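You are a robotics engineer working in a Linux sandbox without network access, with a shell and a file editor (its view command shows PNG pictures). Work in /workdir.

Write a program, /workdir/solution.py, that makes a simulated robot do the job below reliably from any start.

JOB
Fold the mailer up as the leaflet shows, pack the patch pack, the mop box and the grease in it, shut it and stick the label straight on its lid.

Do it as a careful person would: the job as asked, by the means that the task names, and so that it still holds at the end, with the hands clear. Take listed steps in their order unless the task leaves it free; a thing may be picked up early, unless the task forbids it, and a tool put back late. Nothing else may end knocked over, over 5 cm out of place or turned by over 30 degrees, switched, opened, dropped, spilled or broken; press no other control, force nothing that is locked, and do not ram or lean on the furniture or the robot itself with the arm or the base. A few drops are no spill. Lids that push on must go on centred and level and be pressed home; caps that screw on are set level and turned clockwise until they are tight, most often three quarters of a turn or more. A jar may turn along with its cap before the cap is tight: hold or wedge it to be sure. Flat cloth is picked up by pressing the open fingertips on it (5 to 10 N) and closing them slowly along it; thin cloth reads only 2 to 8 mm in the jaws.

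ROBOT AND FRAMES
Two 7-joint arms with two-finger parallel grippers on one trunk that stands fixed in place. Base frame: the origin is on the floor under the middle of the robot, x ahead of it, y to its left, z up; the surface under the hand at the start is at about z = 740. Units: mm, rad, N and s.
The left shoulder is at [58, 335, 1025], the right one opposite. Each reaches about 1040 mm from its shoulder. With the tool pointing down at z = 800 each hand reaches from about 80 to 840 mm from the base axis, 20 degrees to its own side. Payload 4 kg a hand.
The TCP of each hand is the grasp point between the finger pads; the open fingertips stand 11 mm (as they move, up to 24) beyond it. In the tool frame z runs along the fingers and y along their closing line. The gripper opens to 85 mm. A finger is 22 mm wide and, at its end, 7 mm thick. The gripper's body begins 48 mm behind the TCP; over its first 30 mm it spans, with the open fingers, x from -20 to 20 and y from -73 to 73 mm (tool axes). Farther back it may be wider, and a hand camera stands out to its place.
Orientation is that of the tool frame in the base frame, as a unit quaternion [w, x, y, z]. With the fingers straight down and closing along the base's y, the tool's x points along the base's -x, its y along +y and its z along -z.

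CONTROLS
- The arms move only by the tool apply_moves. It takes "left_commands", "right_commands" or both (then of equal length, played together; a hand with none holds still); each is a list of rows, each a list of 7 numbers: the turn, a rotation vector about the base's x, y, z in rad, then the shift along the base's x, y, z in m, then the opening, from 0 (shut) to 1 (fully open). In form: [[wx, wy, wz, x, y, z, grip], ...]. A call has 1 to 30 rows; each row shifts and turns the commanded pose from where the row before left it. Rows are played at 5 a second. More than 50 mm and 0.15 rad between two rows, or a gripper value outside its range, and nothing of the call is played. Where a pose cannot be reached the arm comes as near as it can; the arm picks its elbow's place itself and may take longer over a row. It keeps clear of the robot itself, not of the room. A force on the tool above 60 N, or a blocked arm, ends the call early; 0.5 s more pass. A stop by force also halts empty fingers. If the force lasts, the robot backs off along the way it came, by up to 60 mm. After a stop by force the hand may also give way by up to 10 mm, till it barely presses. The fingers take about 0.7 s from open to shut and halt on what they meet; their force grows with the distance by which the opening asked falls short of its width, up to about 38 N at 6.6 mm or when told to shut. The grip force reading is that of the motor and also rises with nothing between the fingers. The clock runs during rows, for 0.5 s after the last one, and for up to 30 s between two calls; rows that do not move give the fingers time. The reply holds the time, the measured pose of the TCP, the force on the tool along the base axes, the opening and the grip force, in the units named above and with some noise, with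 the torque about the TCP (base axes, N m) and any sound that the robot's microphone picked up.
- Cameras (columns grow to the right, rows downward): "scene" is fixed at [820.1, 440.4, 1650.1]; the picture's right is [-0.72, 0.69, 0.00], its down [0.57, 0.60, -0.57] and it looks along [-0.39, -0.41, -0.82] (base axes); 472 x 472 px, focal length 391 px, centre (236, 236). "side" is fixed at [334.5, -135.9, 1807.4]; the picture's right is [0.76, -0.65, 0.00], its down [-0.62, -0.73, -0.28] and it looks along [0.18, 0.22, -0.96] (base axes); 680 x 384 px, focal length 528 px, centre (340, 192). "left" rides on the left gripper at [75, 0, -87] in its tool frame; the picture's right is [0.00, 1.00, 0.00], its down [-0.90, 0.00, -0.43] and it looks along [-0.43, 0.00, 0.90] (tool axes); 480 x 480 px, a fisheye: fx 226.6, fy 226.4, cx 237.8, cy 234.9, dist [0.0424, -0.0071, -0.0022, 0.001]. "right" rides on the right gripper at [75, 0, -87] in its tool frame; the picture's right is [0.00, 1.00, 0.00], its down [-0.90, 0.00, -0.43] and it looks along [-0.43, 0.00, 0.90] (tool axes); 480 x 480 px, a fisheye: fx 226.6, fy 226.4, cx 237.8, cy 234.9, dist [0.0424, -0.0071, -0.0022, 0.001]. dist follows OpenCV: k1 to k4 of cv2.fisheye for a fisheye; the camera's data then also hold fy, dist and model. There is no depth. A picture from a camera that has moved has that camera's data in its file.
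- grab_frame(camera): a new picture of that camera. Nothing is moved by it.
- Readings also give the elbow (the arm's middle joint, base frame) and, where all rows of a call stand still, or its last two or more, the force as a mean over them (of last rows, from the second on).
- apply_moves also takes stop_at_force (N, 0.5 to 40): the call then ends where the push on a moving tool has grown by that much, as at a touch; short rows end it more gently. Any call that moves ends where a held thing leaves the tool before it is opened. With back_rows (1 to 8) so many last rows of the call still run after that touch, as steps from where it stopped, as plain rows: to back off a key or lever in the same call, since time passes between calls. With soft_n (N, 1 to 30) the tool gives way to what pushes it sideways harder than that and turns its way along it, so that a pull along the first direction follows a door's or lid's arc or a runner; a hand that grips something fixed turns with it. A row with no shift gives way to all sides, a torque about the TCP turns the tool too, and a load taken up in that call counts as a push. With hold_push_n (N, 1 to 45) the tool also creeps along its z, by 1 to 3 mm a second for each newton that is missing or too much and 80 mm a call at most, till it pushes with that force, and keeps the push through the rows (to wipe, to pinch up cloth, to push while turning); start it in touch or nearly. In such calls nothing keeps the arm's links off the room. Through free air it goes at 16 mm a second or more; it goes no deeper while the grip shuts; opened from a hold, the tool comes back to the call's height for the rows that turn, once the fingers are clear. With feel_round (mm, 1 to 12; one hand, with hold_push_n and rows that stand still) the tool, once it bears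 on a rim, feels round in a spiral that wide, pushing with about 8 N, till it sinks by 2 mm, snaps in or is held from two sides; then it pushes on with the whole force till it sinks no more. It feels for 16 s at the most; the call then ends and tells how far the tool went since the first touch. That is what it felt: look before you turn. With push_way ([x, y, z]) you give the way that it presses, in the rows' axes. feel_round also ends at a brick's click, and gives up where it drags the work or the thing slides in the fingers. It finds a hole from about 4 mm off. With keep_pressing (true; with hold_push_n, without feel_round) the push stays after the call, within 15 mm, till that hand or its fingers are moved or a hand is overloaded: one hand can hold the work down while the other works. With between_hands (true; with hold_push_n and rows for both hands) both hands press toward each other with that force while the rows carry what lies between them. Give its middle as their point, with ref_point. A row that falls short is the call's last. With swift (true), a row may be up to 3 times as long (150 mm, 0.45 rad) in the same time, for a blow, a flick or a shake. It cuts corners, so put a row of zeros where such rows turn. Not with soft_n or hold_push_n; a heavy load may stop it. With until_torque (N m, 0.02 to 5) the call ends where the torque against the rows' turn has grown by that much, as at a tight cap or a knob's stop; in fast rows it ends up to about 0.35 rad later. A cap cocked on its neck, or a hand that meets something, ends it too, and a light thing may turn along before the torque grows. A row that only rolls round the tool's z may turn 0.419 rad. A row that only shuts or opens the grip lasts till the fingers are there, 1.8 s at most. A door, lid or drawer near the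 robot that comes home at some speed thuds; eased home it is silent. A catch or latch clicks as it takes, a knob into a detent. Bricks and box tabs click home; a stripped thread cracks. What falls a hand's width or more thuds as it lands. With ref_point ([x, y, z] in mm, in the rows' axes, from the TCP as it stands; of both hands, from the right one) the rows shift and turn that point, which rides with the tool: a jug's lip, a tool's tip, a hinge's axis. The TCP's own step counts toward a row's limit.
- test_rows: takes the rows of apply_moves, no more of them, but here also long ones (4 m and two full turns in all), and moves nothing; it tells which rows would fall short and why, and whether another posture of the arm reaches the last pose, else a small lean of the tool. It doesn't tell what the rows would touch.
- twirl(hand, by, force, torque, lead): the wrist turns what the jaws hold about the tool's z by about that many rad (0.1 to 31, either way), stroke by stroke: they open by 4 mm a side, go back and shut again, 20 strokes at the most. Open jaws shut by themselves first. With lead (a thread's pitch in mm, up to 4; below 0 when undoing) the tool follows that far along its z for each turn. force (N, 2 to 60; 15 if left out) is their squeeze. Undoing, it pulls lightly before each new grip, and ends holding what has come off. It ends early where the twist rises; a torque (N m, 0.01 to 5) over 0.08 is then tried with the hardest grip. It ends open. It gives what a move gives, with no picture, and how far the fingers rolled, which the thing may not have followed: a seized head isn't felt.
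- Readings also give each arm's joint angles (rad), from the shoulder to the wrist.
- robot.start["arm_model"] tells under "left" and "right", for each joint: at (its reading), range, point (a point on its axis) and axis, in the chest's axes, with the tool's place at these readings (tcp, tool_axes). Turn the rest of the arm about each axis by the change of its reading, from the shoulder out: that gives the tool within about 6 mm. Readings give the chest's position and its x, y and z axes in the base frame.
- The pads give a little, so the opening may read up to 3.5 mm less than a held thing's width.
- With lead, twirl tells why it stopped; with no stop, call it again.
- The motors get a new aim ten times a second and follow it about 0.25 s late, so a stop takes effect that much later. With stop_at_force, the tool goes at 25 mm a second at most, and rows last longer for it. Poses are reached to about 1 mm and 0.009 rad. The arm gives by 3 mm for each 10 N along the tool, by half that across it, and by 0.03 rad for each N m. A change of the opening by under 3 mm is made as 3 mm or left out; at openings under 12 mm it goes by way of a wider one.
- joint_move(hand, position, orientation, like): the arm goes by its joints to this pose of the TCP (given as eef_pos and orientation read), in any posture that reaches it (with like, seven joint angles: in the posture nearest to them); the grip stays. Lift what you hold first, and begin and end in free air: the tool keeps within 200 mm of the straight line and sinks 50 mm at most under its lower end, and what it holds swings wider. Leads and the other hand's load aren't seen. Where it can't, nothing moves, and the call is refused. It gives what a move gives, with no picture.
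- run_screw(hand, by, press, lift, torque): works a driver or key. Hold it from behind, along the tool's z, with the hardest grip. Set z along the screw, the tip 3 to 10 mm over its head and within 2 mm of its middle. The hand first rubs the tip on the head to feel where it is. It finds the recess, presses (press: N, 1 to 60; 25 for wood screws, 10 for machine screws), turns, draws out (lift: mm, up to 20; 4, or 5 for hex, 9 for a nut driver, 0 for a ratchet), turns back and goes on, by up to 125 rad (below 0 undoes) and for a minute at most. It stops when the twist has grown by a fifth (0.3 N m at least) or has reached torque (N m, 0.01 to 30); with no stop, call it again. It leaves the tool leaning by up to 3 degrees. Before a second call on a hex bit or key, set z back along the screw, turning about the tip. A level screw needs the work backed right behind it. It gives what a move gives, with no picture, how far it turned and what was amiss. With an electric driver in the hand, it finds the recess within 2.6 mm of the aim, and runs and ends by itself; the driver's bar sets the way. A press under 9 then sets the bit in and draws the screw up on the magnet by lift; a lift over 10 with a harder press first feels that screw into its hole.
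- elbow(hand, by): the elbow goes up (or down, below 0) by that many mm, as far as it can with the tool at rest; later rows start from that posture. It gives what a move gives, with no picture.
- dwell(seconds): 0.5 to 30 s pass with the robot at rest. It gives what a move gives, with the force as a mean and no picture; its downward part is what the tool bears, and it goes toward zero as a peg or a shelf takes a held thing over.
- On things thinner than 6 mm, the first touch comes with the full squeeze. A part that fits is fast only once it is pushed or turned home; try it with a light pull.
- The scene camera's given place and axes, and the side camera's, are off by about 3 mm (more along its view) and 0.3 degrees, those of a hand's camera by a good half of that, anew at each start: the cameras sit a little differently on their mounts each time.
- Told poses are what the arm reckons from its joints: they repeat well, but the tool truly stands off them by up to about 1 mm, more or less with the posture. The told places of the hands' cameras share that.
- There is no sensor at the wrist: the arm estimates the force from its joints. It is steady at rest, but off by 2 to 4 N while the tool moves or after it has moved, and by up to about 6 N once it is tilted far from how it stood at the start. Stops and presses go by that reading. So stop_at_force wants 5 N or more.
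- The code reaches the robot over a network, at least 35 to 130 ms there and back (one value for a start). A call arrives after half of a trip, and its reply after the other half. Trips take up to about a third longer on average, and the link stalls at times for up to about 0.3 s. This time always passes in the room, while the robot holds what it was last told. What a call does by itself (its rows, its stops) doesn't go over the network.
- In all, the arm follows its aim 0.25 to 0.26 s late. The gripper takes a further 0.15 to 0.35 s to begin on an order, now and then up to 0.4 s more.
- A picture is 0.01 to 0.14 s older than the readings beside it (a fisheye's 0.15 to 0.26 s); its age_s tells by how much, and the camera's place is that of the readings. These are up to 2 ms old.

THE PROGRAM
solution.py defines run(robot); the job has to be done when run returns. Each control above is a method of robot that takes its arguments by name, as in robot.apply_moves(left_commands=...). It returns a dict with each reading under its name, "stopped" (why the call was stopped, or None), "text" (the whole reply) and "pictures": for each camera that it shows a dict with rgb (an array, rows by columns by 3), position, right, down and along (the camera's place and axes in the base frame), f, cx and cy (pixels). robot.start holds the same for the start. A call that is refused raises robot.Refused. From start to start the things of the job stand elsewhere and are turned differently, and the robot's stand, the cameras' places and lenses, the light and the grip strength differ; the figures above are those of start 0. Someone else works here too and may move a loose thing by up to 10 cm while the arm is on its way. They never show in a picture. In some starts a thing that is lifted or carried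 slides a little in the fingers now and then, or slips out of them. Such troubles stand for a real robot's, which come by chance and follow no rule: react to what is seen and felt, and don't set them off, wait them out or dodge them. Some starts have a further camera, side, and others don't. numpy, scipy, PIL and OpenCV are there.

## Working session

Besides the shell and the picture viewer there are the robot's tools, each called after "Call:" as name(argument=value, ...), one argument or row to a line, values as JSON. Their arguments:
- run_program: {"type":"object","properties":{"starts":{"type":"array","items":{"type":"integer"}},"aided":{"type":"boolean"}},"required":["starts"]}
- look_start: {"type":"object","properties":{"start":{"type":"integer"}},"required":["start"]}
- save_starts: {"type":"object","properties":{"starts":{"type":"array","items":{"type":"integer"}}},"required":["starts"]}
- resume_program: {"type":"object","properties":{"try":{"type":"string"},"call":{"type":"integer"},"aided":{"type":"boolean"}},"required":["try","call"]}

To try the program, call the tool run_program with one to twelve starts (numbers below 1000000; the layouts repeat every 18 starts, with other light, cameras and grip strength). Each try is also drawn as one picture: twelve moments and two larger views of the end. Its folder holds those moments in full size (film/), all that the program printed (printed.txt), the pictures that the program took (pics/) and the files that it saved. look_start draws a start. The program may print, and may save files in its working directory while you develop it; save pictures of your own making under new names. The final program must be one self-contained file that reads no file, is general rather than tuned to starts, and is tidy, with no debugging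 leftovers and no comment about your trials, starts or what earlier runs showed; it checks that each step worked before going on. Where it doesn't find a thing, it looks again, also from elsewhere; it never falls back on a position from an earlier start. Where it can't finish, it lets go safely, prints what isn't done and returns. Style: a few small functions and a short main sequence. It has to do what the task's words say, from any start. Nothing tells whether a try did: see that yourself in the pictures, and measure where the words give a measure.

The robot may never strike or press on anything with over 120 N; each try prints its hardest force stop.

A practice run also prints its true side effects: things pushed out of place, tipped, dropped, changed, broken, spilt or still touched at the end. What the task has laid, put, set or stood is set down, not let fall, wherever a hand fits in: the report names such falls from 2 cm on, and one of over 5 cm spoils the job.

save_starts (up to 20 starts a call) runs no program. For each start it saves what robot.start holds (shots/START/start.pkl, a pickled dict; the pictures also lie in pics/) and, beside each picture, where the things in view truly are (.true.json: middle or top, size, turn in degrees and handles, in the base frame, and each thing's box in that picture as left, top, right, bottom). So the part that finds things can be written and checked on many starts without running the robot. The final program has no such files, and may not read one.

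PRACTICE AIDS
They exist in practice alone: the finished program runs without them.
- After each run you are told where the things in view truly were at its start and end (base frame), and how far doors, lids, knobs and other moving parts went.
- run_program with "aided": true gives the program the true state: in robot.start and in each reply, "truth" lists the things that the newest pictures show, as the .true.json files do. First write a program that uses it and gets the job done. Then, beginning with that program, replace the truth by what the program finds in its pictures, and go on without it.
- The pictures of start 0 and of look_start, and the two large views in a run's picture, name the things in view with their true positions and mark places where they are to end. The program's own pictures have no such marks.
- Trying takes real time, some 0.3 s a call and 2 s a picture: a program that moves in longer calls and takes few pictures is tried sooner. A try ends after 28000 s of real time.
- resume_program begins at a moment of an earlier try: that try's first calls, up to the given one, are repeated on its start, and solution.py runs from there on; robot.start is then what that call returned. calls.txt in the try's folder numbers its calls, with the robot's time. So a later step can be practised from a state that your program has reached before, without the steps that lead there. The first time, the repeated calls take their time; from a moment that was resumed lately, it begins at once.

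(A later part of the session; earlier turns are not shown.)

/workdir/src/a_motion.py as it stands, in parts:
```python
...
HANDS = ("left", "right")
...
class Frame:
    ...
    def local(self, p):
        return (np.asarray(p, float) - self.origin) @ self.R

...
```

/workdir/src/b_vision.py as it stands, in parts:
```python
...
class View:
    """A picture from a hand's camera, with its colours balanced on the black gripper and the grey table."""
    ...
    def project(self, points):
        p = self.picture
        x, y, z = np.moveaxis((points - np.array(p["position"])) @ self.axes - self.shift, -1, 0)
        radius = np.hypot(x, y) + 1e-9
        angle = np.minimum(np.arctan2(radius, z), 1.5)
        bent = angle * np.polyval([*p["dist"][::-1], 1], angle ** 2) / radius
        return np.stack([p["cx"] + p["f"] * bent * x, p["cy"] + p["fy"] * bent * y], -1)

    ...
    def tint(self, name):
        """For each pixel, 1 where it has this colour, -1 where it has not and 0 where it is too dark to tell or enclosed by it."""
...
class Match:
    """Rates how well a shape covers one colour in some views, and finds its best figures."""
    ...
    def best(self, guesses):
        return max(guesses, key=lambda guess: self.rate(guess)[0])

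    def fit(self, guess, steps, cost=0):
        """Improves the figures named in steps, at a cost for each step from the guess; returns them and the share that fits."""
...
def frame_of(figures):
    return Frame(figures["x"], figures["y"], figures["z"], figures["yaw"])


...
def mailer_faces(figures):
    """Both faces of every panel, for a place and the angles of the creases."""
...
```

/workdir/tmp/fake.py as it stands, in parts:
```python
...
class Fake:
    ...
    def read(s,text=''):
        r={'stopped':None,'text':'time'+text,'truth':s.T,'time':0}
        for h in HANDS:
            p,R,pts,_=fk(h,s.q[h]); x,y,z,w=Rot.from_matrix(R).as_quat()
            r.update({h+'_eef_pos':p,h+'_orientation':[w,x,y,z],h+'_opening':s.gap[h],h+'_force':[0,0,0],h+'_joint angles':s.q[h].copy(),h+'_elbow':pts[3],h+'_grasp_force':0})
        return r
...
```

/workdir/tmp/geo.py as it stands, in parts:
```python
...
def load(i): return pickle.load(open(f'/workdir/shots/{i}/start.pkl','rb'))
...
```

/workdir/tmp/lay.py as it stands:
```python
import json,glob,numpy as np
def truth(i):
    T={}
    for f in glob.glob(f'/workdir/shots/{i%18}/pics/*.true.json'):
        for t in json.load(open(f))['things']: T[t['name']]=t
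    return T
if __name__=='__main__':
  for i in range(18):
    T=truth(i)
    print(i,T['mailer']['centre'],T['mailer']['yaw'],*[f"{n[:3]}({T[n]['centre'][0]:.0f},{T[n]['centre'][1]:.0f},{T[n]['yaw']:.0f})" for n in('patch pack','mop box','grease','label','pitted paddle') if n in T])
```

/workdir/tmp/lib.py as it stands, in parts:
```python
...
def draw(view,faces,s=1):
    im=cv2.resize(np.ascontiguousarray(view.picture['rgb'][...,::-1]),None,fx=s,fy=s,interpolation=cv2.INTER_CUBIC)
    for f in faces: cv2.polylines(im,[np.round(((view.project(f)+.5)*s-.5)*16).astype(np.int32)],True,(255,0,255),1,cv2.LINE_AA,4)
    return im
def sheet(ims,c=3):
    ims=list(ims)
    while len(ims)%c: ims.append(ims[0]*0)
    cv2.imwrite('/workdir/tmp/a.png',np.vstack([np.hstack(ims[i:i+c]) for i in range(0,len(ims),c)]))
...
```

```bash
cd /workdir && head -30 runs/051_start36/notes.txt | cut -c1-250; ls runs/051_start36 runs/051_start36/film; sed -n 36,60p runs/051_start36/calls.txt | cut -c1-200; python3 - <<'P'
import pickle,numpy as np
np.set_printoptions(precision=1,suppress=True,linewidth=200)
L=pickle.load(open('/workdir/runs/051_start36/log.pkl','rb'))
for n,name,r in L:
    if 24<=n<=56 and 'left_eef_pos' in r and name!='grab_frame': print(n,name,np.array(r['left_eef_pos']),r['left_opening'],np.array(r['left_force']),np.array(r['right_eef_pos']),r['right_opening'],np.array(r['right_force']),r['stopped'])
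P
```

```text
z 740.5 goal (470,58,740) label (651,-323,816) -62
=== 0 lay the blank ready from call 13 t=34
[19] over 110: q0.90 patch pack (419,323) -67 true(1.8,-2.7,8.5) -1 t0 |l (-278,65,114) d(0,-0,0) f(-0,1,2) g74.4
[22] over 26: q0.84 patch pack (419,323) -68 true(1.9,-2.7,8.5) 0 t0 |l (-280,66,30) d(0,-1,0) f(-0,1,0) g74.4
[38] arranged?: (538,50) -52.8  || M(1.0,-2.5,1.5) -0 t0 | 
[47] arranged?: (522,45) -63.2  || M(1.9,-2.4,1.5) 0 t0 | 
[56] arranged?: (490,50) -75.5  || M(2.0,-1.6,1.5) -0 t0 | 
[65] arranged?: (478,49) -81.5  || M(2.5,-1.9,1.5) 0 t0 | 
[74] arranged?: (468,53) -85.4  || M(2.4,-1.9,1.5) -1 t0 | 
=== 1 raise the front wall from call 74 t=142
[81] rocked:  |l (10,113,9) d(0,5,-3) f(-5,-0,21) g72.8 |r (49,-38,143) d(-1,-4,6) f(0,-4,3) g20.0
[82] let go:  |l (10,113,9) d(0,5,-3) f(-4,-0,19) g72.8 |r (50,-140,86) d(-0,-0,0) f(1,1,-1) g20.0
   [84] stopped in row 2 (left hand): the held thing left the tool; the commanded pose is now the measured one
[88] propped:  |l (1,45,9) d(1,1,-3) f(-5,-7,28) g14.8 |r (46,-98,6) d(-0,-1,-1) f(-0,1,-4) g0.0
[90] front over: M(4.3,9.9,0.5) 1 t0 | F=135 B=19 lFE=-2 rFE=-2 |l (2,46,9) d(2,2,-3) f(-4,-4,26) g14.8 |r (45,-15,35) d(-0,1,4) f(0,0,3) g0.0
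[92] front done:  |l (-0,44,93) d(0,0,0) f(-2,-1,-2) g14.0 |r (45,-79,166) d(0,1,0) f(-1,4,-0) g0.0
[97] locate: q0.99 (480,52) -84.1 floor=19 F=83 B=19 || M(1.7,2.2,20.5) 0 t19 | F=80
=== 2 raise the back wall from call 97 t=207
[104] back at 84: M(1.4,-0.8,0.5) 0 t0 | F=79 B=77 lid=7 lW=11 |l (-116,80,121) d(-0,0,1) f(-2,2,-2) g0.0 |r (-31,-3,7) d(-1,1,-4) f(6,-4,27) g31.2
[105] back let go:  |l (-176,160,63) d(0,0,0) f(-1,-2,-3) g0.0 |r (-31,-3,7) d(-1,1,-4) f(5,-4,26) g31.2
   [106] stopped in row 3 (right hand): the held thing left the tool; the commanded pose is now the measured one
[113] back at 156: M(1.3,-1.8,0.5) 0 t0 | B=148 lid=2 lBE=-27 lW=10 rBE=-27 |l (-39,17,35) d(1,3,5) f(1,5,7) g0.0 |r (195,2,3) d(0,2,-4) f(2,-3,30) g79.6
[114] back let go:  |l (-176,88,119) d(0,-0,1) f(-2,-0,-2) g0.0 |r (195,2,3) d(0,2,-4) f(2,-3,30) g79.6
   [115] stopped in row 2 (right hand): the held thing left the tool; the commanded pose is now the measured one
[122] locate: q0.93 (488,51) -84.3 floor=-8 F=72 B=82 || M(0.4,-10.2,1.5) 0 t0 | lBE=-12 lW=10
=== 3 fold the right ears in from call 122 t=277
[125] wall gripped: M(-0.8,-2.0,1.5) 0 t0 | F=87 B=84 lBE=-12 lW=10 |l (-18,-58,25) d(-0,-1,0) f(0,-1,-1) g2.8
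[126] carried:  |l (-18,-58,25) d(-0,0,-1) f(-1,-0,-1) g2.8
[129] flap right 1 over: M(0.6,-0.0,0.5) 0 t0 | F=87 B=74 rBE=149 |l (-18,-56,25) d(0,1,5) f(-1,-3,8) g3.2 |r (64,35,31) d(-0,-1,1) f(2,2,-2) g0.0
[130] flap right 1 rest:  |l (-18,-56,25) d(0,1,5) f(-1,-2,8) g2.8 |r (182,26,50) d(-1,0,-0) f(1,3,-1) g0.0
runs/051_start36:
calls.txt
film
film.png
locs.pkl
log.pkl
notes.txt
pics
printed.txt
solution.py
states.pkl

runs/051_start36/film:
00_0s.png
01_26s.png
02_55s.png
03_83s.png
04_109s.png
05_135s.png
06_181s.png
07_230s.png
08_291s.png
09_366s.png
10_457s.png
11_553s.png
36 84.2 s dwell
37 84.2 s grab_frame
38 84.3 s grab_frame
39 87.4 s apply_moves
40 89.2 s apply_moves
41 92.3 s apply_moves
42 93.8 s apply_moves
43 96.0 s joint_move
44 98.7 s joint_move
45 99.8 s dwell
46 99.8 s grab_frame
47 99.9 s grab_frame
48 102.9 s apply_moves
49 104.6 s apply_moves
50 107.2 s apply_moves
51 108.5 s apply_moves
52 110.8 s joint_move
53 113.5 s joint_move
54 114.5 s dwell
55 114.5 s grab_frame
56 114.6 s grab_frame
57 117.4 s apply_moves
58 119.1 s apply_moves
59 120.9 s apply_moves
60 122.4 s apply_moves
24 apply_moves [422.8 312.9 759.3] 74.4 [-1.3 -0.6  0.3] [ 499.9 -235.   990.1] 85.2 [ 0.4 -0.7 -0.9] None
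25 apply_moves [422.4 313.  764.5] 53.6 [ 0.7 -0.2  0.2] [ 499.9 -234.9  990. ] 85.2 [ 0.4 -0.7 -0.9] None
26 dwell [422.4 313.  764.4] 53.6 [ 0.5 -0.2  0.4] [ 499.9 -234.9  990. ] 85.2 [ 0.4 -0.7 -0.9] None
27 apply_moves [422.5 313.  768.3] 49.2 [-0.7 -1.  -1. ] [ 499.9 -234.9  990.1] 85.2 [ 0.4 -0.8 -0.9] None
28 dwell [422.5 313.  768.4] 49.2 [-0.7 -1.  -1.1] [ 499.9 -235.   990.1] 85.2 [ 0.4 -0.7 -0.9] None
29 apply_moves [428.8 327.8 795.6] 49.2 [-0.9  0.8 -0.4] [ 499.9 -235.   990. ] 85.2 [ 0.5 -1.4 -1.1] None
30 apply_moves [429.5 327.2 768.3] 49.2 [ 1.6 -1.2 -0.6] [ 499.9 -235.   990.1] 85.2 [ 0.3 -1.8 -1.2] None
31 apply_moves [429.4 327.2 763.9] 56.8 [ 0.3 -0.8  0.9] [ 499.9 -234.9  990.1] 85.2 [ 0.3 -1.7 -1.2] None
32 dwell [429.5 327.2 764. ] 56.8 [ 0.4 -0.8  0.9] [ 499.9 -234.9  990. ] 85.2 [ 0.3 -1.7 -1.2] None
33 apply_moves [429.4 327.6 873.9] 56.8 [-0.6  0.2 -2.2] [ 499.9 -234.9  990. ] 85.2 [ 0.7 -1.2 -0.9] None
34 joint_move [ 500.3  229.7 1059.9] 56.8 [-0.4 -0.2  0.6] [ 500.  -234.8  990.1] 85.2 [ 0.7 -1.1 -0.9] None
35 joint_move [ 500.2  229.6 1059.7] 56.8 [-0.5 -0.5  0.9] [ 500.5 -229.8 1051.2] 85.2 [ 2.  -0.6 -1.2] None
36 dwell [ 500.2  229.6 1059.7] 56.8 [-0.3 -0.4  0.8] [ 500.6 -229.9 1051.2] 85.2 [ 2.1 -0.6 -1.3] None
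39 apply_moves [499.6 231.7 789.3] 0.0 [-1.1  0.2  0.6] [ 577.3 -130.9  788.8] 0.0 [ 1.9 -2.2 -0.4] None
40 apply_moves [498.3 221.7 764.7] 0.0 [-0.2 -0.2  0.4] [ 578.3 -121.   764.2] 0.0 [ 3.  -1.4 -1.7] None
41 apply_moves [539.7 213.  767.6] 0.0 [-2.8 -0.3  7.7] [400.5 -98.  764.7] 0.0 [ 0.8 -1.3  0.2] None
42 apply_moves [547.7 220.4 855.7] 0.0 [-0.6 -0.4 -0.7] [ 392.5 -105.4  855.2] 0.0 [ 1.7 -1.3  1.4] None
43 joint_move [ 499.7  230.2 1064.6] 0.0 [-0.2  0.   1.4] [ 392.4 -105.3  854.9] 0.0 [ 1.4 -1.3  1.2] None
44 joint_move [ 500.   230.1 1064.3] 0.0 [-0.6  0.   1.8] [ 499.6 -230.5 1064.4] 0.0 [1.2 0.1 0.4] None
45 dwell [ 500.   230.1 1064.2] 0.0 [-0.3  0.1  1.7] [ 499.8 -230.1 1064. ] 0.0 [1.4 0.2 0.3] None
48 apply_moves [518.2 229.9 789.1] 0.0 [ 0.5 -1.1  0.6] [ 526.1 -140.   788.9] 0.0 [ 0.8  0.8 -2.3] None
49 apply_moves [514.7 220.1 764.8] 0.0 [-0.2  0.9  1.2] [ 530.2 -129.7  765.2] 0.0 [ 0.9 -1.7 -0.4] None
50 apply_moves [539.8 213.1 767.1] 0.0 [-2.1  1.4  6.1] [399.7 -98.  766.3] 0.0 [ 3.  -3.4  4.4] None
51 apply_moves [547.3 220.5 855. ] 0.0 [-1.8  0.1  0. ] [ 392.2 -105.1  855.2] 0.0 [ 0.9 -1.2  0. ] None
52 joint_move [ 499.8  230.2 1064.2] 0.0 [ 1.4 -0.3  0.7] [ 392.2 -104.6  854.9] 0.0 [ 1.  -0.8  0.1] None
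53 joint_move [ 499.9  230.2 1064. ] 0.0 [ 1.5 -0.6  0.7] [ 500.2 -230.4 1064.1] 0.0 [ 1.2 -0.9  0.7] None
54 dwell [ 499.9  230.2 1064. ] 0.0 [ 1.4 -0.7  0.7] [ 500.3 -230.3 1064.1] 0.0 [ 1.2 -1.   0.7] None
```

```bash
cd /workdir && for s in 37 38 41; do echo "---- $s"; grep -E "locate|arranged|Interrupted|FAILED|click" runs/051_start$s*/notes.txt | cut -c1-260 | sed -E 's/ lFE=88 lBE=85//; s/ lFE=90 lBE=90//g;s/ rFE=90 rBE=90//g'; done
```

```text
---- 37
[38] arranged?: (435,-48) -106.2  || M(-2.2,0.6,2.0) 0 t0 | 
[63] arranged?: (435,-48) -106.1  || M(-2.0,0.2,2.0) 0 t0 | 
[72] arranged?: (460,-19) -101.5  || M(-2.1,-0.2,2.0) 0 t0 | 
[81] arranged?: (444,-1) -91.2  || M(-2.2,1.1,2.0) 0 t0 | 
[104] locate: q0.99 (452,-1) -90.1 floor=19 F=84 B=19 || M(0.3,5.7,22.0) 0 t21 | 
[129] locate: q0.98 (448,-0) -89.9 floor=-6 F=87 B=80 || M(0.8,5.2,2.0) -0 t0 | lBE=-12 lW=10 rBE=-12
[150] locate: q0.98 (544,1) -90.1 floor=-6 F=87 B=69 rFE=44 rBE=56 || M(1.0,0.9,1.0) 0 t0 | lW=10 rFE=86 rBE=85
[171] locate: q0.98 (543,1) -90.4 floor=-6 F=87 B=66 rFE=66 rBE=71 || M(0.9,1.8,1.0) 0 t0 | lW=10 rFE=88 rBE=88
FAILED it was not seen to work
---- 38
[38] arranged?: (513,11) -86.5  || M(-0.4,0.3,1.8) 0 t0 | 
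[47] arranged?: (477,39) -85.6  || M(-1.6,0.1,1.8) -0 t0 | 
[56] arranged?: (471,55) -88.6  || M(-1.5,0.4,1.8) -0 t0 | 
[79] locate: q0.98 (481,54) -87.1 floor=19 F=80 B=19 || M(-1.0,3.7,19.8) 0 t19 | F=80
[104] locate: q0.91 (489,54) -86.8 floor=2 F=70 B=92 || M(-0.7,-8.2,0.8) -0 t0 | lBE=-11 lW=10
[125] locate: q0.95 (552,58) -90.4 floor=2 F=70 B=80 rFE=88 rBE=85 || M(-1.2,-6.4,0.8) 0 t0 | lBE=-11 lW=10
[148] locate: q0.92 (546,56) -89.4 floor=2 F=70 B=87 rFE=88 rBE=85 || M(-1.6,-0.7,0.8) -1 t0 | lFE=86 lBE=84 lW=10
   [166] heard: click, click
[178] locate: q0.97 (550,59) -88.4 floor=2 F=88 B=90 lO=95 lT=93 lI=86 rFE=88 rBE=85 || M(-1.0,3.8,0.8) -1 t0 | lO=90 lT=94 lI=86 lW=10
   [195] heard: click, click
[207] locate: q0.92 (547,58) -89.2 floor=2 F=88 B=90 lO=95 lT=93 lI=86 rO=91 rT=93 rI=86 || M(-1.1,7.0,0.8) -1 t0 | lO=90 lT=93 lI=86 lW=10
[235] locate: q0.92 (548,58) -89.3 floor=2 F=88 B=90 lO=95 lT=93 lI=86 rO=91 rT=93 rI=86 || M(-1.0,6.1,0.8) -1 t0 | lO=90 lT=93 lI=86 lW=10
[267] locate: q0.93 (549,58) -89.2 floor=2 F=88 B=91 lO=95 lT=93 lI=86 rO=91 rT=93 rI=86 || M(-0.7,5.0,0.8) -1 t0 | lO=90 lT=93 lI=86 lW=10
[294] locate: q0.94 (550,59) -89.4 floor=2 F=88 B=91 lO=95 lT=93 lI=86 rO=91 rT=93 rI=86 || M(-0.1,3.9,0.8) -1 t0 | lO=90 lT=93 lI=86 lW=10
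[316] locate: q0.96 (544,-8) -90.0 floor=2 F=88 B=91 tuck=64 lO=95 lT=93 lI=86 rO=91 rT=93 rI=86 || M(-0.8,0.1,0.8) 0 t0 | tuck=67 lFE=90 lO=90 lT=93 lW=-2 rFE=90 rO=90 rT=92 rI=87
[334] locate: q0.96 (544,-8) -89.6 floor=2 F=88 B=91 tuck=64 lO=95 lT=93 lI=86 lW=102 rO=91 rT=93 rI=86 || M(-1.1,0.1,0.8) -0 t0 | tuck=67 lFE=90 lO=90 lT=93 lW=92 rFE=90 rO=90 rT=92 rI=87
[352] locate: q0.96 (545,57) -89.3 floor=2 F=88 B=91 tuck=64 lO=95 lT=93 lI=86 lW=102 rO=91 rT=93 rI=86 rW=92 || M(-0.9,-0.2,0.8) 0 t0 | tuck=67 lO=90 lT=93 lI=86 lW=92 rW=91
[369] locate: q0.97 (545,56) -90.1 floor=2 F=88 B=94 lid=90 tuck=90 lO=95 lT=93 lI=86 lW=102 rO=91 rT=93 rI=86 rW=92 || M(-1.5,0.4,0.8) 0 t0 | F=89 lid=91 lO=90 lT=93 lI=86 lW=92 rT=92
[437] locate: q0.96 (545,57) -90.1 floor=2 F=88 B=94 lid=90 tuck=90 lO=95 lT=93 lI=86 lW=102 rO=91 rT=93 rI=86 rW=92 || M(-1.4,-0.3,0.8) 0 t0 | F=89 lid=92 lO=90 lT=93 lI=86 lW=92 rT=92
---- 41
[38] arranged?: (471,8) -90.4  || M(1.3,0.8,1.9) 0 t0 | 
[47] arranged?: (471,2) -89.9  || M(0.4,0.3,1.9) -0 t0 | 
[71] locate: q1.00 (483,-1) -89.0 floor=19 F=80 B=19 || M(0.5,2.4,20.9) -0 t19 | 
[96] locate: q0.98 (481,-1) -88.5 floor=-6 F=82 B=80 || M(0.2,0.9,1.9) -0 t0 | lBE=-10 lW=10 rBE=-10
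[117] locate: q0.98 (546,0) -90.1 floor=-6 F=82 B=69 rFE=44 rBE=53 || M(-0.7,-0.7,0.9) 0 t0 | lW=10 rFE=87 rBE=86
[138] locate: q0.99 (546,0) -90.0 floor=-6 F=82 B=66 rFE=88 rBE=85 || M(0.2,-2.0,0.9) 0 t0 | lW=10 rFE=89 rBE=86
[161] locate: q0.97 (546,-0) -90.2 floor=-6 F=82 B=80 rFE=88 rBE=85 || M(0.6,-0.2,0.9) 0 t0 | lFE=89 lBE=84 lW=10 rFE=88
   [179] heard: click, click
[191] locate: q0.90 (553,-2) -89.1 floor=-6 F=82 B=81 lO=82 lT=46 lI=43 rFE=88 rBE=85 || M(-1.1,2.6,0.9) -1 t0 | lFE=90 lO=90 lT=90 lI=90 lW=10 rFE=88
[219] locate: q0.91 (553,0) -89.6 floor=-6 F=82 B=82 lO=83 lT=46 lI=43 rFE=88 rBE=85 || M(-0.9,2.3,0.9) -0 t0 | lFE=90 lO=90 lT=93 lI=86 lW=10 rFE=88
[247] locate: q0.91 (554,1) -89.5 floor=-6 F=82 B=82 lO=83 lT=46 lI=43 rFE=88 rBE=85 || M(-0.8,0.9,0.9) -0 t0 | lFE=90 lO=90 lT=93 lI=86 lW=10 rFE=88
FAILED it was not seen to work
```

```bash
cd /workdir/tmp && cat > loc.py <<'P'
from lib import *
exec(open('../src/dev.py').read().split('LOG=')[0])
def locs(pref):
    out=[]
    for d in sorted(glob.glob(f'/workdir/runs/{pref}*/locs.pkl')):
        for L in pickle.load(open(d,'rb')):
            L['run']=d.split('/')[-2]; L['V']=[View(p,L['shift'][h]) for p,h in zip(L['pics'],HANDS)]; out.append(L)
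    return out
def tintpic(v,name='card'):
    t=v.tint(name); return np.dstack([np.clip(-t,0,1)*120,np.clip(t,0,1)*200,np.clip(t,0,1)*200]).astype(np.uint8)
def over(im,view,faces,s):
    im=cv2.resize(im,None,fx=s,fy=s,interpolation=cv2.INTER_CUBIC)
    for f in faces: cv2.polylines(im,[np.round(((view.project(f)+.5)*s-.5)*16).astype(np.int32)],True,(255,0,255),1,cv2.LINE_AA,4)
    return im
def crop(im,view,faces,s,n=560):
    c=(view.project(np.vstack(faces))*s); c=((c.min(0)+c.max(0))/2).astype(int); x,y=np.clip(c-n//2,0,im.shape[0]-n); return im[y:y+n,x:x+n]
P
cat > v11.py <<'P'
from loc import *
L=[l for l in locs('051_start41') if l['n']==191][0]; m=L['truth']['mailer']
g=dict(x=m['centre'][0],y=m['centre'][1],z=740.,yaw=m['yaw'],front=85,back=85,**{'left outer':90,'left top':93,'left inner':86,'left front ear':90,'left back ear':90,'right front ear':88,'right back ear':85,'left wing':10})
F=mailer_faces(g)[::2]; ims=[]
for v in L['V']: ims+=[crop(draw(v,[],2),v,F,2),crop(over(tintpic(v),v,F,2),v,F,2)]
sheet(ims,2)
P
python3 v11.py
```

```text
(no output)
```

View /workdir/tmp/a.png

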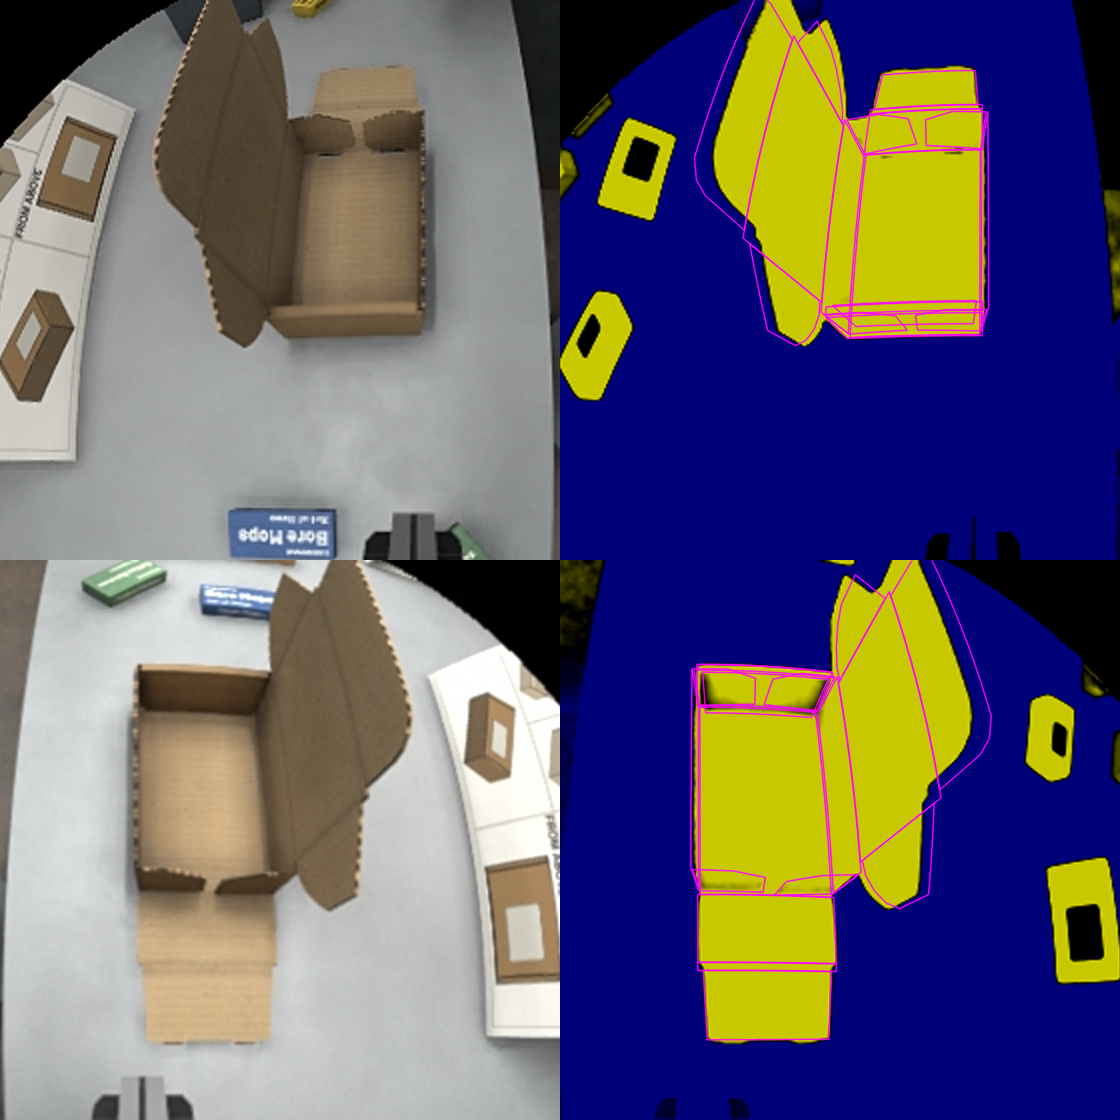

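```bash
cd /workdir/tmp && cat > v12.py <<'P'
from loc import *
PLACE=dict(x=4,y=4,yaw=3,back=12)
def fitm(V,before,angles,implied,cost=200):
    match=Match(V,'card',mailer_faces); before=dict.fromkeys(angles,0)|{'back':0}|before
    guess=match.best([before|angles|implied,before])
    f,q=match.fit(guess,PLACE|dict.fromkeys(angles,12),cost)
    done=all(abs(f[n]-a)<20 for n,a in angles.items()); raw={n:round(f[n]) for n in angles}
    if done: f,q=match.fit(f|angles|implied,PLACE,cost)
    return f,q,done,raw
run=None; last=None
for L in locs(sys.argv[1]):
    if L['run']!=run: run=L['run']; cur={}; print(run)
    if L['n']==last: continue
    last=L['n']
    a=dict(L['angles']); imp={}
    for h in HANDS:
        if f'{h} outer' in a: imp={"front": 88, "back": 89, f"{h} front ear": 90, f"{h} back ear": 90}
    if a.get('floor')==0: a={'back':80}; imp={'floor':0,'left wing':10}
    pr={k:L['prior'][k] for k in('x','y','z','yaw')}; t0=time.time()
    f,q,done,raw=fitm(L['V'],cur|pr,a,imp); cur=f; m=L['truth']['mailer']
    print(' ',L['n'],f"q{q:.2f}",done,list(raw.values()),f"B={f['back']:.0f}",frame_of(f).local(m['centre'])[:2],f"{(m['yaw']-f['yaw']+180)%360-180:.1f}",'prior',frame_of(pr).local(m['centre'])[:2],f'{time.time()-t0:.1f}s')
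P
python3 v12.py 051
```

```text
051_start36
  97 q0.98 True [19, 83, 19] B=19 [1.7 1.3] 0.1 prior [ 3.6 14. ] 0.4s
  122 q0.96 True [89] B=88 [ 0.4 -5.4] -0.2 prior [ 1.3 -1.8] 0.7s
  143 q0.97 True [88, 85] B=75 [ 1.6 -2.6] 0.1 prior [ 0.6 -1. ] 0.4s
  166 q0.96 True [88, 85] B=87 [ 1.5 -1.6] -0.3 prior [2.6 1. ] 0.3s
  196 q0.84 False [-10, 8, 0] B=86 [ 1.1 -3.9] 0.0 prior [ 0.6 -0. ] 0.4s
  224 q0.85 False [-11, 9, 0] B=84 [ 1.6 -3. ] 0.0 prior [ 2.6 -0. ] 0.3s
  251 q0.99 True [88, 93, 86] B=88 [ 1.  -2.7] -0.3 prior [ 1.6 -1. ] 0.5s
  256 q0.99 True [87, 93, 86] B=89 [ 1.9 -3.1] 0.1 prior [ 1.6 -1. ] 0.4s
051_start37
  104 q0.98 True [19, 84, 19] B=19 [0.2 2.9] 0.1 prior [-0.4 14.2] 0.5s
  129 q0.98 True [89] B=89 [ 0.3 -2.5] 0.2 prior [0.3 0.7] 0.7s
  150 q0.98 True [88, 85] B=75 [ 0.5 -0.5] 0.2 prior [ 1. -0.] 0.3s
  171 q0.98 True [88, 85] B=72 [0.7 0.1] 0.4 prior [ 1. -0.] 0.3s
051_start38
  79 q0.97 True [19, 81, 19] B=19 [-1.4  3.4] -0.1 prior [ 0.8 14.3] 0.4s
  104 q0.94 True [87] B=87 [-0.6  0.9] -0.4 prior [-0.3 -0.4] 0.7s
  125 q0.97 True [88, 85] B=75 [-2.  -0.9] 0.0 prior [-2.  1.] 0.3s
  148 q0.97 True [88, 85] B=85 [-1.8 -1.5] -0.2 prior [-1.  0.] 0.4s
  178 q0.98 True [93, 93, 86] B=89 [-1.4 -0.9] 0.4 prior [-3. -1.] 0.3s
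  207 q0.96 True [90, 93, 86] B=90 [-1.4  0.9] 0.0 prior [-2. -1.] 0.6s
  235 q0.97 True [] B=90 [-1.2 -0.5] 0.0 prior [-1.1  7. ] 0.3s
  267 q0.96 True [] B=90 [-1.2 -0.2] 0.0 prior [-1.   6.1] 0.2s
  294 q0.96 True [] B=90 [-1.2 -0.5] 0.1 prior [-0.7  5. ] 0.2s
  316 q0.94 True [64] B=90 [-1.  -2.5] 0.4 prior [-1. -1.] 0.2s
  334 q0.95 True [99] B=90 [-1.9 -2.1] -0.2 prior [-1. -1.] 0.3s
  352 q0.95 True [92] B=90 [-1.  -2.6] 0.6 prior [-1.  0.] 0.2s
  369 q0.96 True [90, 90] B=93 [-1.8 -1.1] 0.1 prior [-0.9 -0.2] 0.3s
  437 q0.95 True [] B=93 [-2.  -1.7] 0.1 prior [-1.5  0.4] 0.2s
051_start40
  70 q0.98 True [19, 81, 19] B=19 [0.2 3.3] 0.2 prior [ 1.7 13.5] 0.4s
  95 q0.97 True [87] B=87 [-0.6  0.1] -0.1 prior [ 0.1 -0.8] 0.5s
  116 q0.97 True [88, 85] B=77 [-0.3 -0.6] 0.0 prior [-0.8  1. ] 0.3s
  139 q0.97 True [88, 85] B=88 [-0.9 -1.6] 0.5 prior [ 0.2 -0. ] 0.4s
  168 q0.98 True [92, 93, 86] B=89 [-0.5 -0.6] 0.3 prior [1.2 1. ] 0.4s
  196 q0.98 True [92, 93, 86] B=89 [-1.4  0.2] 0.4 prior [-0.8  0. ] 0.3s
  224 q0.98 True [91, 93, 86] B=89 [-0.6  0. ] -0.0 prior [-0.8  0. ] 0.3s
051_start41
  71 q1.00 True [19, 80, 19] B=19 [0.5 2.4] -0.0 prior [ 3.4 14.3] 0.3s
  96 q0.98 True [86] B=86 [0.1 0.4] -0.3 prior [ 0.4 -0.6] 0.4s
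  117 q0.99 True [88, 85] B=75 [-0.7 -0.4] 0.0 prior [-1.  0.] 0.3s
  138 q0.99 True [88, 85] B=71 [ 0.4 -0.8] 0.0 prior [-0. -1.] 0.4s
  161 q0.99 True [88, 85] B=86 [ 0.4 -1.4] 0.2 prior [1. 1.] 0.4s
  191 q0.99 True [90, 93, 86] B=88 [-0.2 -2.5] 0.5 prior [1. 1.] 0.5s
  219 q0.99 True [90, 93, 86] B=89 [ 0.3 -1.7] 0.5 prior [-1.  0.] 0.4s
  247 q1.00 True [90, 93, 86] B=89 [-0.2 -1.7] 0.3 prior [-2.  0.] 0.4s
```

```bash
cd /workdir && sed -n '/=== 5/,$p' runs/051_start36/notes.txt | cut -c1-330 | grep -v locate; for s in 38 40 41; do sed -n '/=== 5/,/pressed/p' runs/051_start$s/notes.txt | cut -c1-330 | grep -E "creased|rolled|closed|dragged|on top"; done; grep -h -o "grasp_force[^,]*" runs/051_start36/printed.txt | head -1; python3 - <<'P'
import pickle,glob
for d in sorted(glob.glob('/workdir/runs/051*/log.pkl')):
    L=pickle.load(open(d,'rb')); print(d[-16:-8],[max(r.get(h+'_grasp_force',0) for n,_,r in L) for h in('left','right')])
P
```

```text
=== 5 roll the left wall from call 166 t=369
[169] wall gripped: M(1.1,0.0,1.5) -0 t0 | F=87 B=83 lFE=88 lBE=84 rFE=86 rBE=84 |r (18,-57,25) d(0,1,-0) f(1,-1,-1) g3.2
[170] carried:  |r (17,-58,27) d(-1,-0,1) f(1,1,-2) g2.8
[174] raised:  |l (-83,-26,64) d(-0,-1,1) f(-2,-2,3) g46.0 |r (18,-53,25) d(0,4,6) f(2,4,6) g3.2
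[176] creased: M(2.6,5.0,0.5) -1 t0 | F=86 lFE=90 lBE=90 lO=90 lT=83 lI=57 lW=10 rFE=86 rBE=84 |l (-93,-20,52) d(2,0,6) f(1,-2,8) g17.2 |r (18,-54,25) d(0,4,6) f(2,3,7) g3.2
[177] rolled:  |l (-91,-11,19) d(1,-1,0) f(5,-4,0) g18.4 |r (16,-56,25) d(-2,2,6) f(-1,4,7) g2.8
[178] closed:  |l (-95,-10,18) d(1,-0,4) f(3,-3,8) g10.8 |r (16,-55,25) d(-2,2,6) f(-2,3,8) g2.8
[181] dragged:  |l (-95,-9,17) d(0,1,8) f(1,-5,16) g9.2 |r (16,-55,25) d(-2,2,6) f(-2,3,8) g2.8
[182] on top:  |l (-95,4,71) d(1,-0,0) f(1,-1,2) g0.0 |r (16,-57,25) d(-2,0,6) f(0,1,8) g3.2
[184] pressed:  |l (-87,4,65) d(8,0,-6) f(7,-12,42) g0.0 |r (16,-57,25) d(-2,0,6) f(-2,3,6) g3.2
[199] wall gripped: M(1.9,-0.3,1.5) 0 t0 | F=87 B=83 lFE=86 lBE=84 lI=64 rFE=85 rBE=84 |r (17,-58,26) d(-1,-0,1) f(1,2,-1) g2.8
[200] carried:  |r (18,-58,26) d(-0,-1,-0) f(1,2,-2) g2.8
[202] raised:  |l (-81,-23,55) d(-1,-0,-0) f(-1,-2,-2) g50.4 |r (17,-57,25) d(-1,0,6) f(2,1,7) g3.2
[204] creased: M(1.6,1.0,0.5) 0 t0 | F=87 lFE=89 lBE=89 lO=88 lT=66 lI=83 lW=10 rFE=85 rBE=84 |l (-94,-19,51) d(1,1,5) f(-1,-2,5) g17.6 |r (17,-57,25) d(-1,0,6) f(1,1,7) g2.8
[205] rolled:  |l (-93,-10,20) d(-0,0,0) f(1,-2,2) g16.8 |r (17,-57,25) d(-1,0,6) f(1,0,8) g3.2
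[206] closed:  |l (-94,-10,14) d(1,0,1) f(3,-1,3) g9.6 |r (16,-57,25) d(-2,0,6) f(2,-0,8) g3.2
[209] dragged:  |l (-94,-10,14) d(1,0,6) f(6,-4,14) g9.2 |r (16,-57,25) d(-2,0,6) f(1,1,7) g3.2
[210] on top:  |l (-94,4,71) d(-0,0,-0) f(2,-1,0) g0.0 |r (17,-57,25) d(-1,0,6) f(1,-1,6) g3.2
[212] pressed:  |l (-91,4,65) d(4,0,-6) f(2,-13,42) g0.0 |r (17,-57,25) d(-1,0,6) f(-0,1,4) g3.2
[227] wall gripped: M(1.3,-0.4,1.5) 0 t0 | F=87 B=81 lFE=86 lO=51 lI=64 rFE=85 rBE=84 |r (18,-58,25) d(-0,0,0) f(2,1,-0) g3.2
[228] carried:  |r (18,-58,26) d(-0,0,0) f(2,1,-2) g3.2
[230] raised:  |l (-80,-23,55) d(0,0,0) f(-1,-1,-3) g50.4 |r (17,-57,25) d(-1,1,6) f(2,0,9) g2.8
[232] creased: M(1.6,1.0,0.5) 0 t0 | F=87 lFE=89 lBE=89 lO=88 lT=66 lI=83 lW=10 rFE=85 rBE=84 |l (-94,-18,51) d(0,2,4) f(-2,-1,7) g17.6 |r (17,-56,25) d(-1,1,6) f(2,-0,10) g2.8
[233] rolled:  |l (-93,-10,19) d(-0,0,0) f(2,-2,1) g16.8 |r (17,-56,25) d(-1,2,6) f(3,1,9) g3.2
[234] closed:  |l (-95,-9,14) d(1,1,1) f(3,-1,2) g10.4 |r (17,-56,25) d(-1,1,6) f(1,3,9) g3.2
[237] dragged:  |l (-95,-9,14) d(1,1,6) f(3,-3,11) g9.2 |r (16,-56,25) d(-2,1,6) f(0,3,8) g3.2
[238] on top:  |l (-95,4,71) d(0,0,0) f(0,-2,-0) g0.0 |r (16,-57,25) d(-2,0,6) f(-0,-0,6) g3.2
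   [239] heard: click, click
[239] pressed:  |l (-94,5,66) d(1,1,-5) f(1,-10,31) g0.0 |r (16,-57,25) d(-2,1,6) f(-0,3,7) g2.8
FAILED the mailer is not to be seen
[158] creased: M(-1.0,3.0,0.8) 0 t0 | F=86 lFE=90 lBE=95 lO=90 lT=89 lI=17 lW=10 rFE=86 rBE=83 |l (-95,-19,55) d(-0,1,9) f(-3,-4,19) g17.8 |r (18,-54,24) d(-0,3,6) f(4,3,9) g2.8
[159] rolled:  |l (-93,-10,21) d(-0,0,2) f(2,-0,3) g19.9 |r (17,-55,24) d(-1,3,5) f(2,1,8) g2.8
[161] closed:  |l (-96,-10,13) d(-0,0,-0) f(-1,1,1) g10.5 |r (18,-55,24) d(0,0,0) f(5,1,-0) g2.8
[164] dragged:  |l (-96,-10,13) d(-1,0,5) f(-2,-2,11) g9.1 |r (19,-55,24) d(0,-0,0) f(6,1,-1) g2.8
[165] on top:  |l (-96,4,71) d(1,-0,0) f(1,1,-0) g0.0 |r (18,-55,24) d(-0,0,0) f(1,1,-2) g3.1
[149] creased: M(3.2,3.0,1.2) -1 t0 | F=86 lFE=89 lBE=90 lO=88 lT=93 lI=22 lW=10 rFE=86 rBE=86 |l (-93,-20,55) d(2,0,8) f(2,-1,14) g17.1 |r (18,-55,25) d(0,2,6) f(0,2,15) g3.1
[150] rolled:  |l (-91,-11,20) d(2,-1,0) f(4,1,-2) g19.3 |r (16,-55,25) d(-2,2,6) f(-3,2,14) g2.8
[151] closed:  |l (-94,-10,19) d(1,0,5) f(4,0,7) g12.3 |r (15,-55,25) d(-3,2,6) f(-3,3,14) g2.8
[154] dragged:  |l (-96,-9,18) d(-0,1,9) f(3,-3,15) g9.2 |r (15,-55,25) d(-3,2,6) f(-3,4,14) g2.8
[155] on top:  |l (-96,3,71) d(-0,-1,-0) f(2,1,1) g0.0 |r (15,-55,24) d(-3,2,5) f(-1,3,13) g2.8
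[171] creased: M(3.0,5.0,0.9) -2 t0 | F=86 lFE=89 lBE=89 lO=88 lT=93 lI=23 lW=10 rFE=88 rBE=86 |l (-93,-20,54) d(2,0,8) f(-1,-2,14) g18.0 |r (19,-54,25) d(1,4,6) f(1,3,10) g3.2
[172] rolled:  |l (-90,-11,19) d(2,-1,-0) f(3,-2,-2) g19.2 |r (16,-55,24) d(-2,3,5) f(-1,3,10) g3.2
[174] closed:  |l (-96,-10,14) d(-0,-0,1) f(2,-1,0) g10.4 |r (16,-55,24) d(-0,0,-0) f(0,1,1) g2.7
[177] dragged:  |l (-95,-9,14) d(0,1,5) f(2,-3,9) g9.5 |r (16,-55,24) d(-1,0,-0) f(-1,2,1) g2.7
[178] on top:  |l (-96,5,72) d(-1,1,1) f(0,1,-0) g0.0 |r (17,-55,24) d(-0,0,-0) f(2,1,1) g2.7
_start36 [36.1, 31.5]
_start37 [29.7, 30.1]
_start38 [40.0, 39.5]
_start39 [26.1, 25.8]
_start40 [28.6, 27.8]
_start41 [21.0, 17.8]
```

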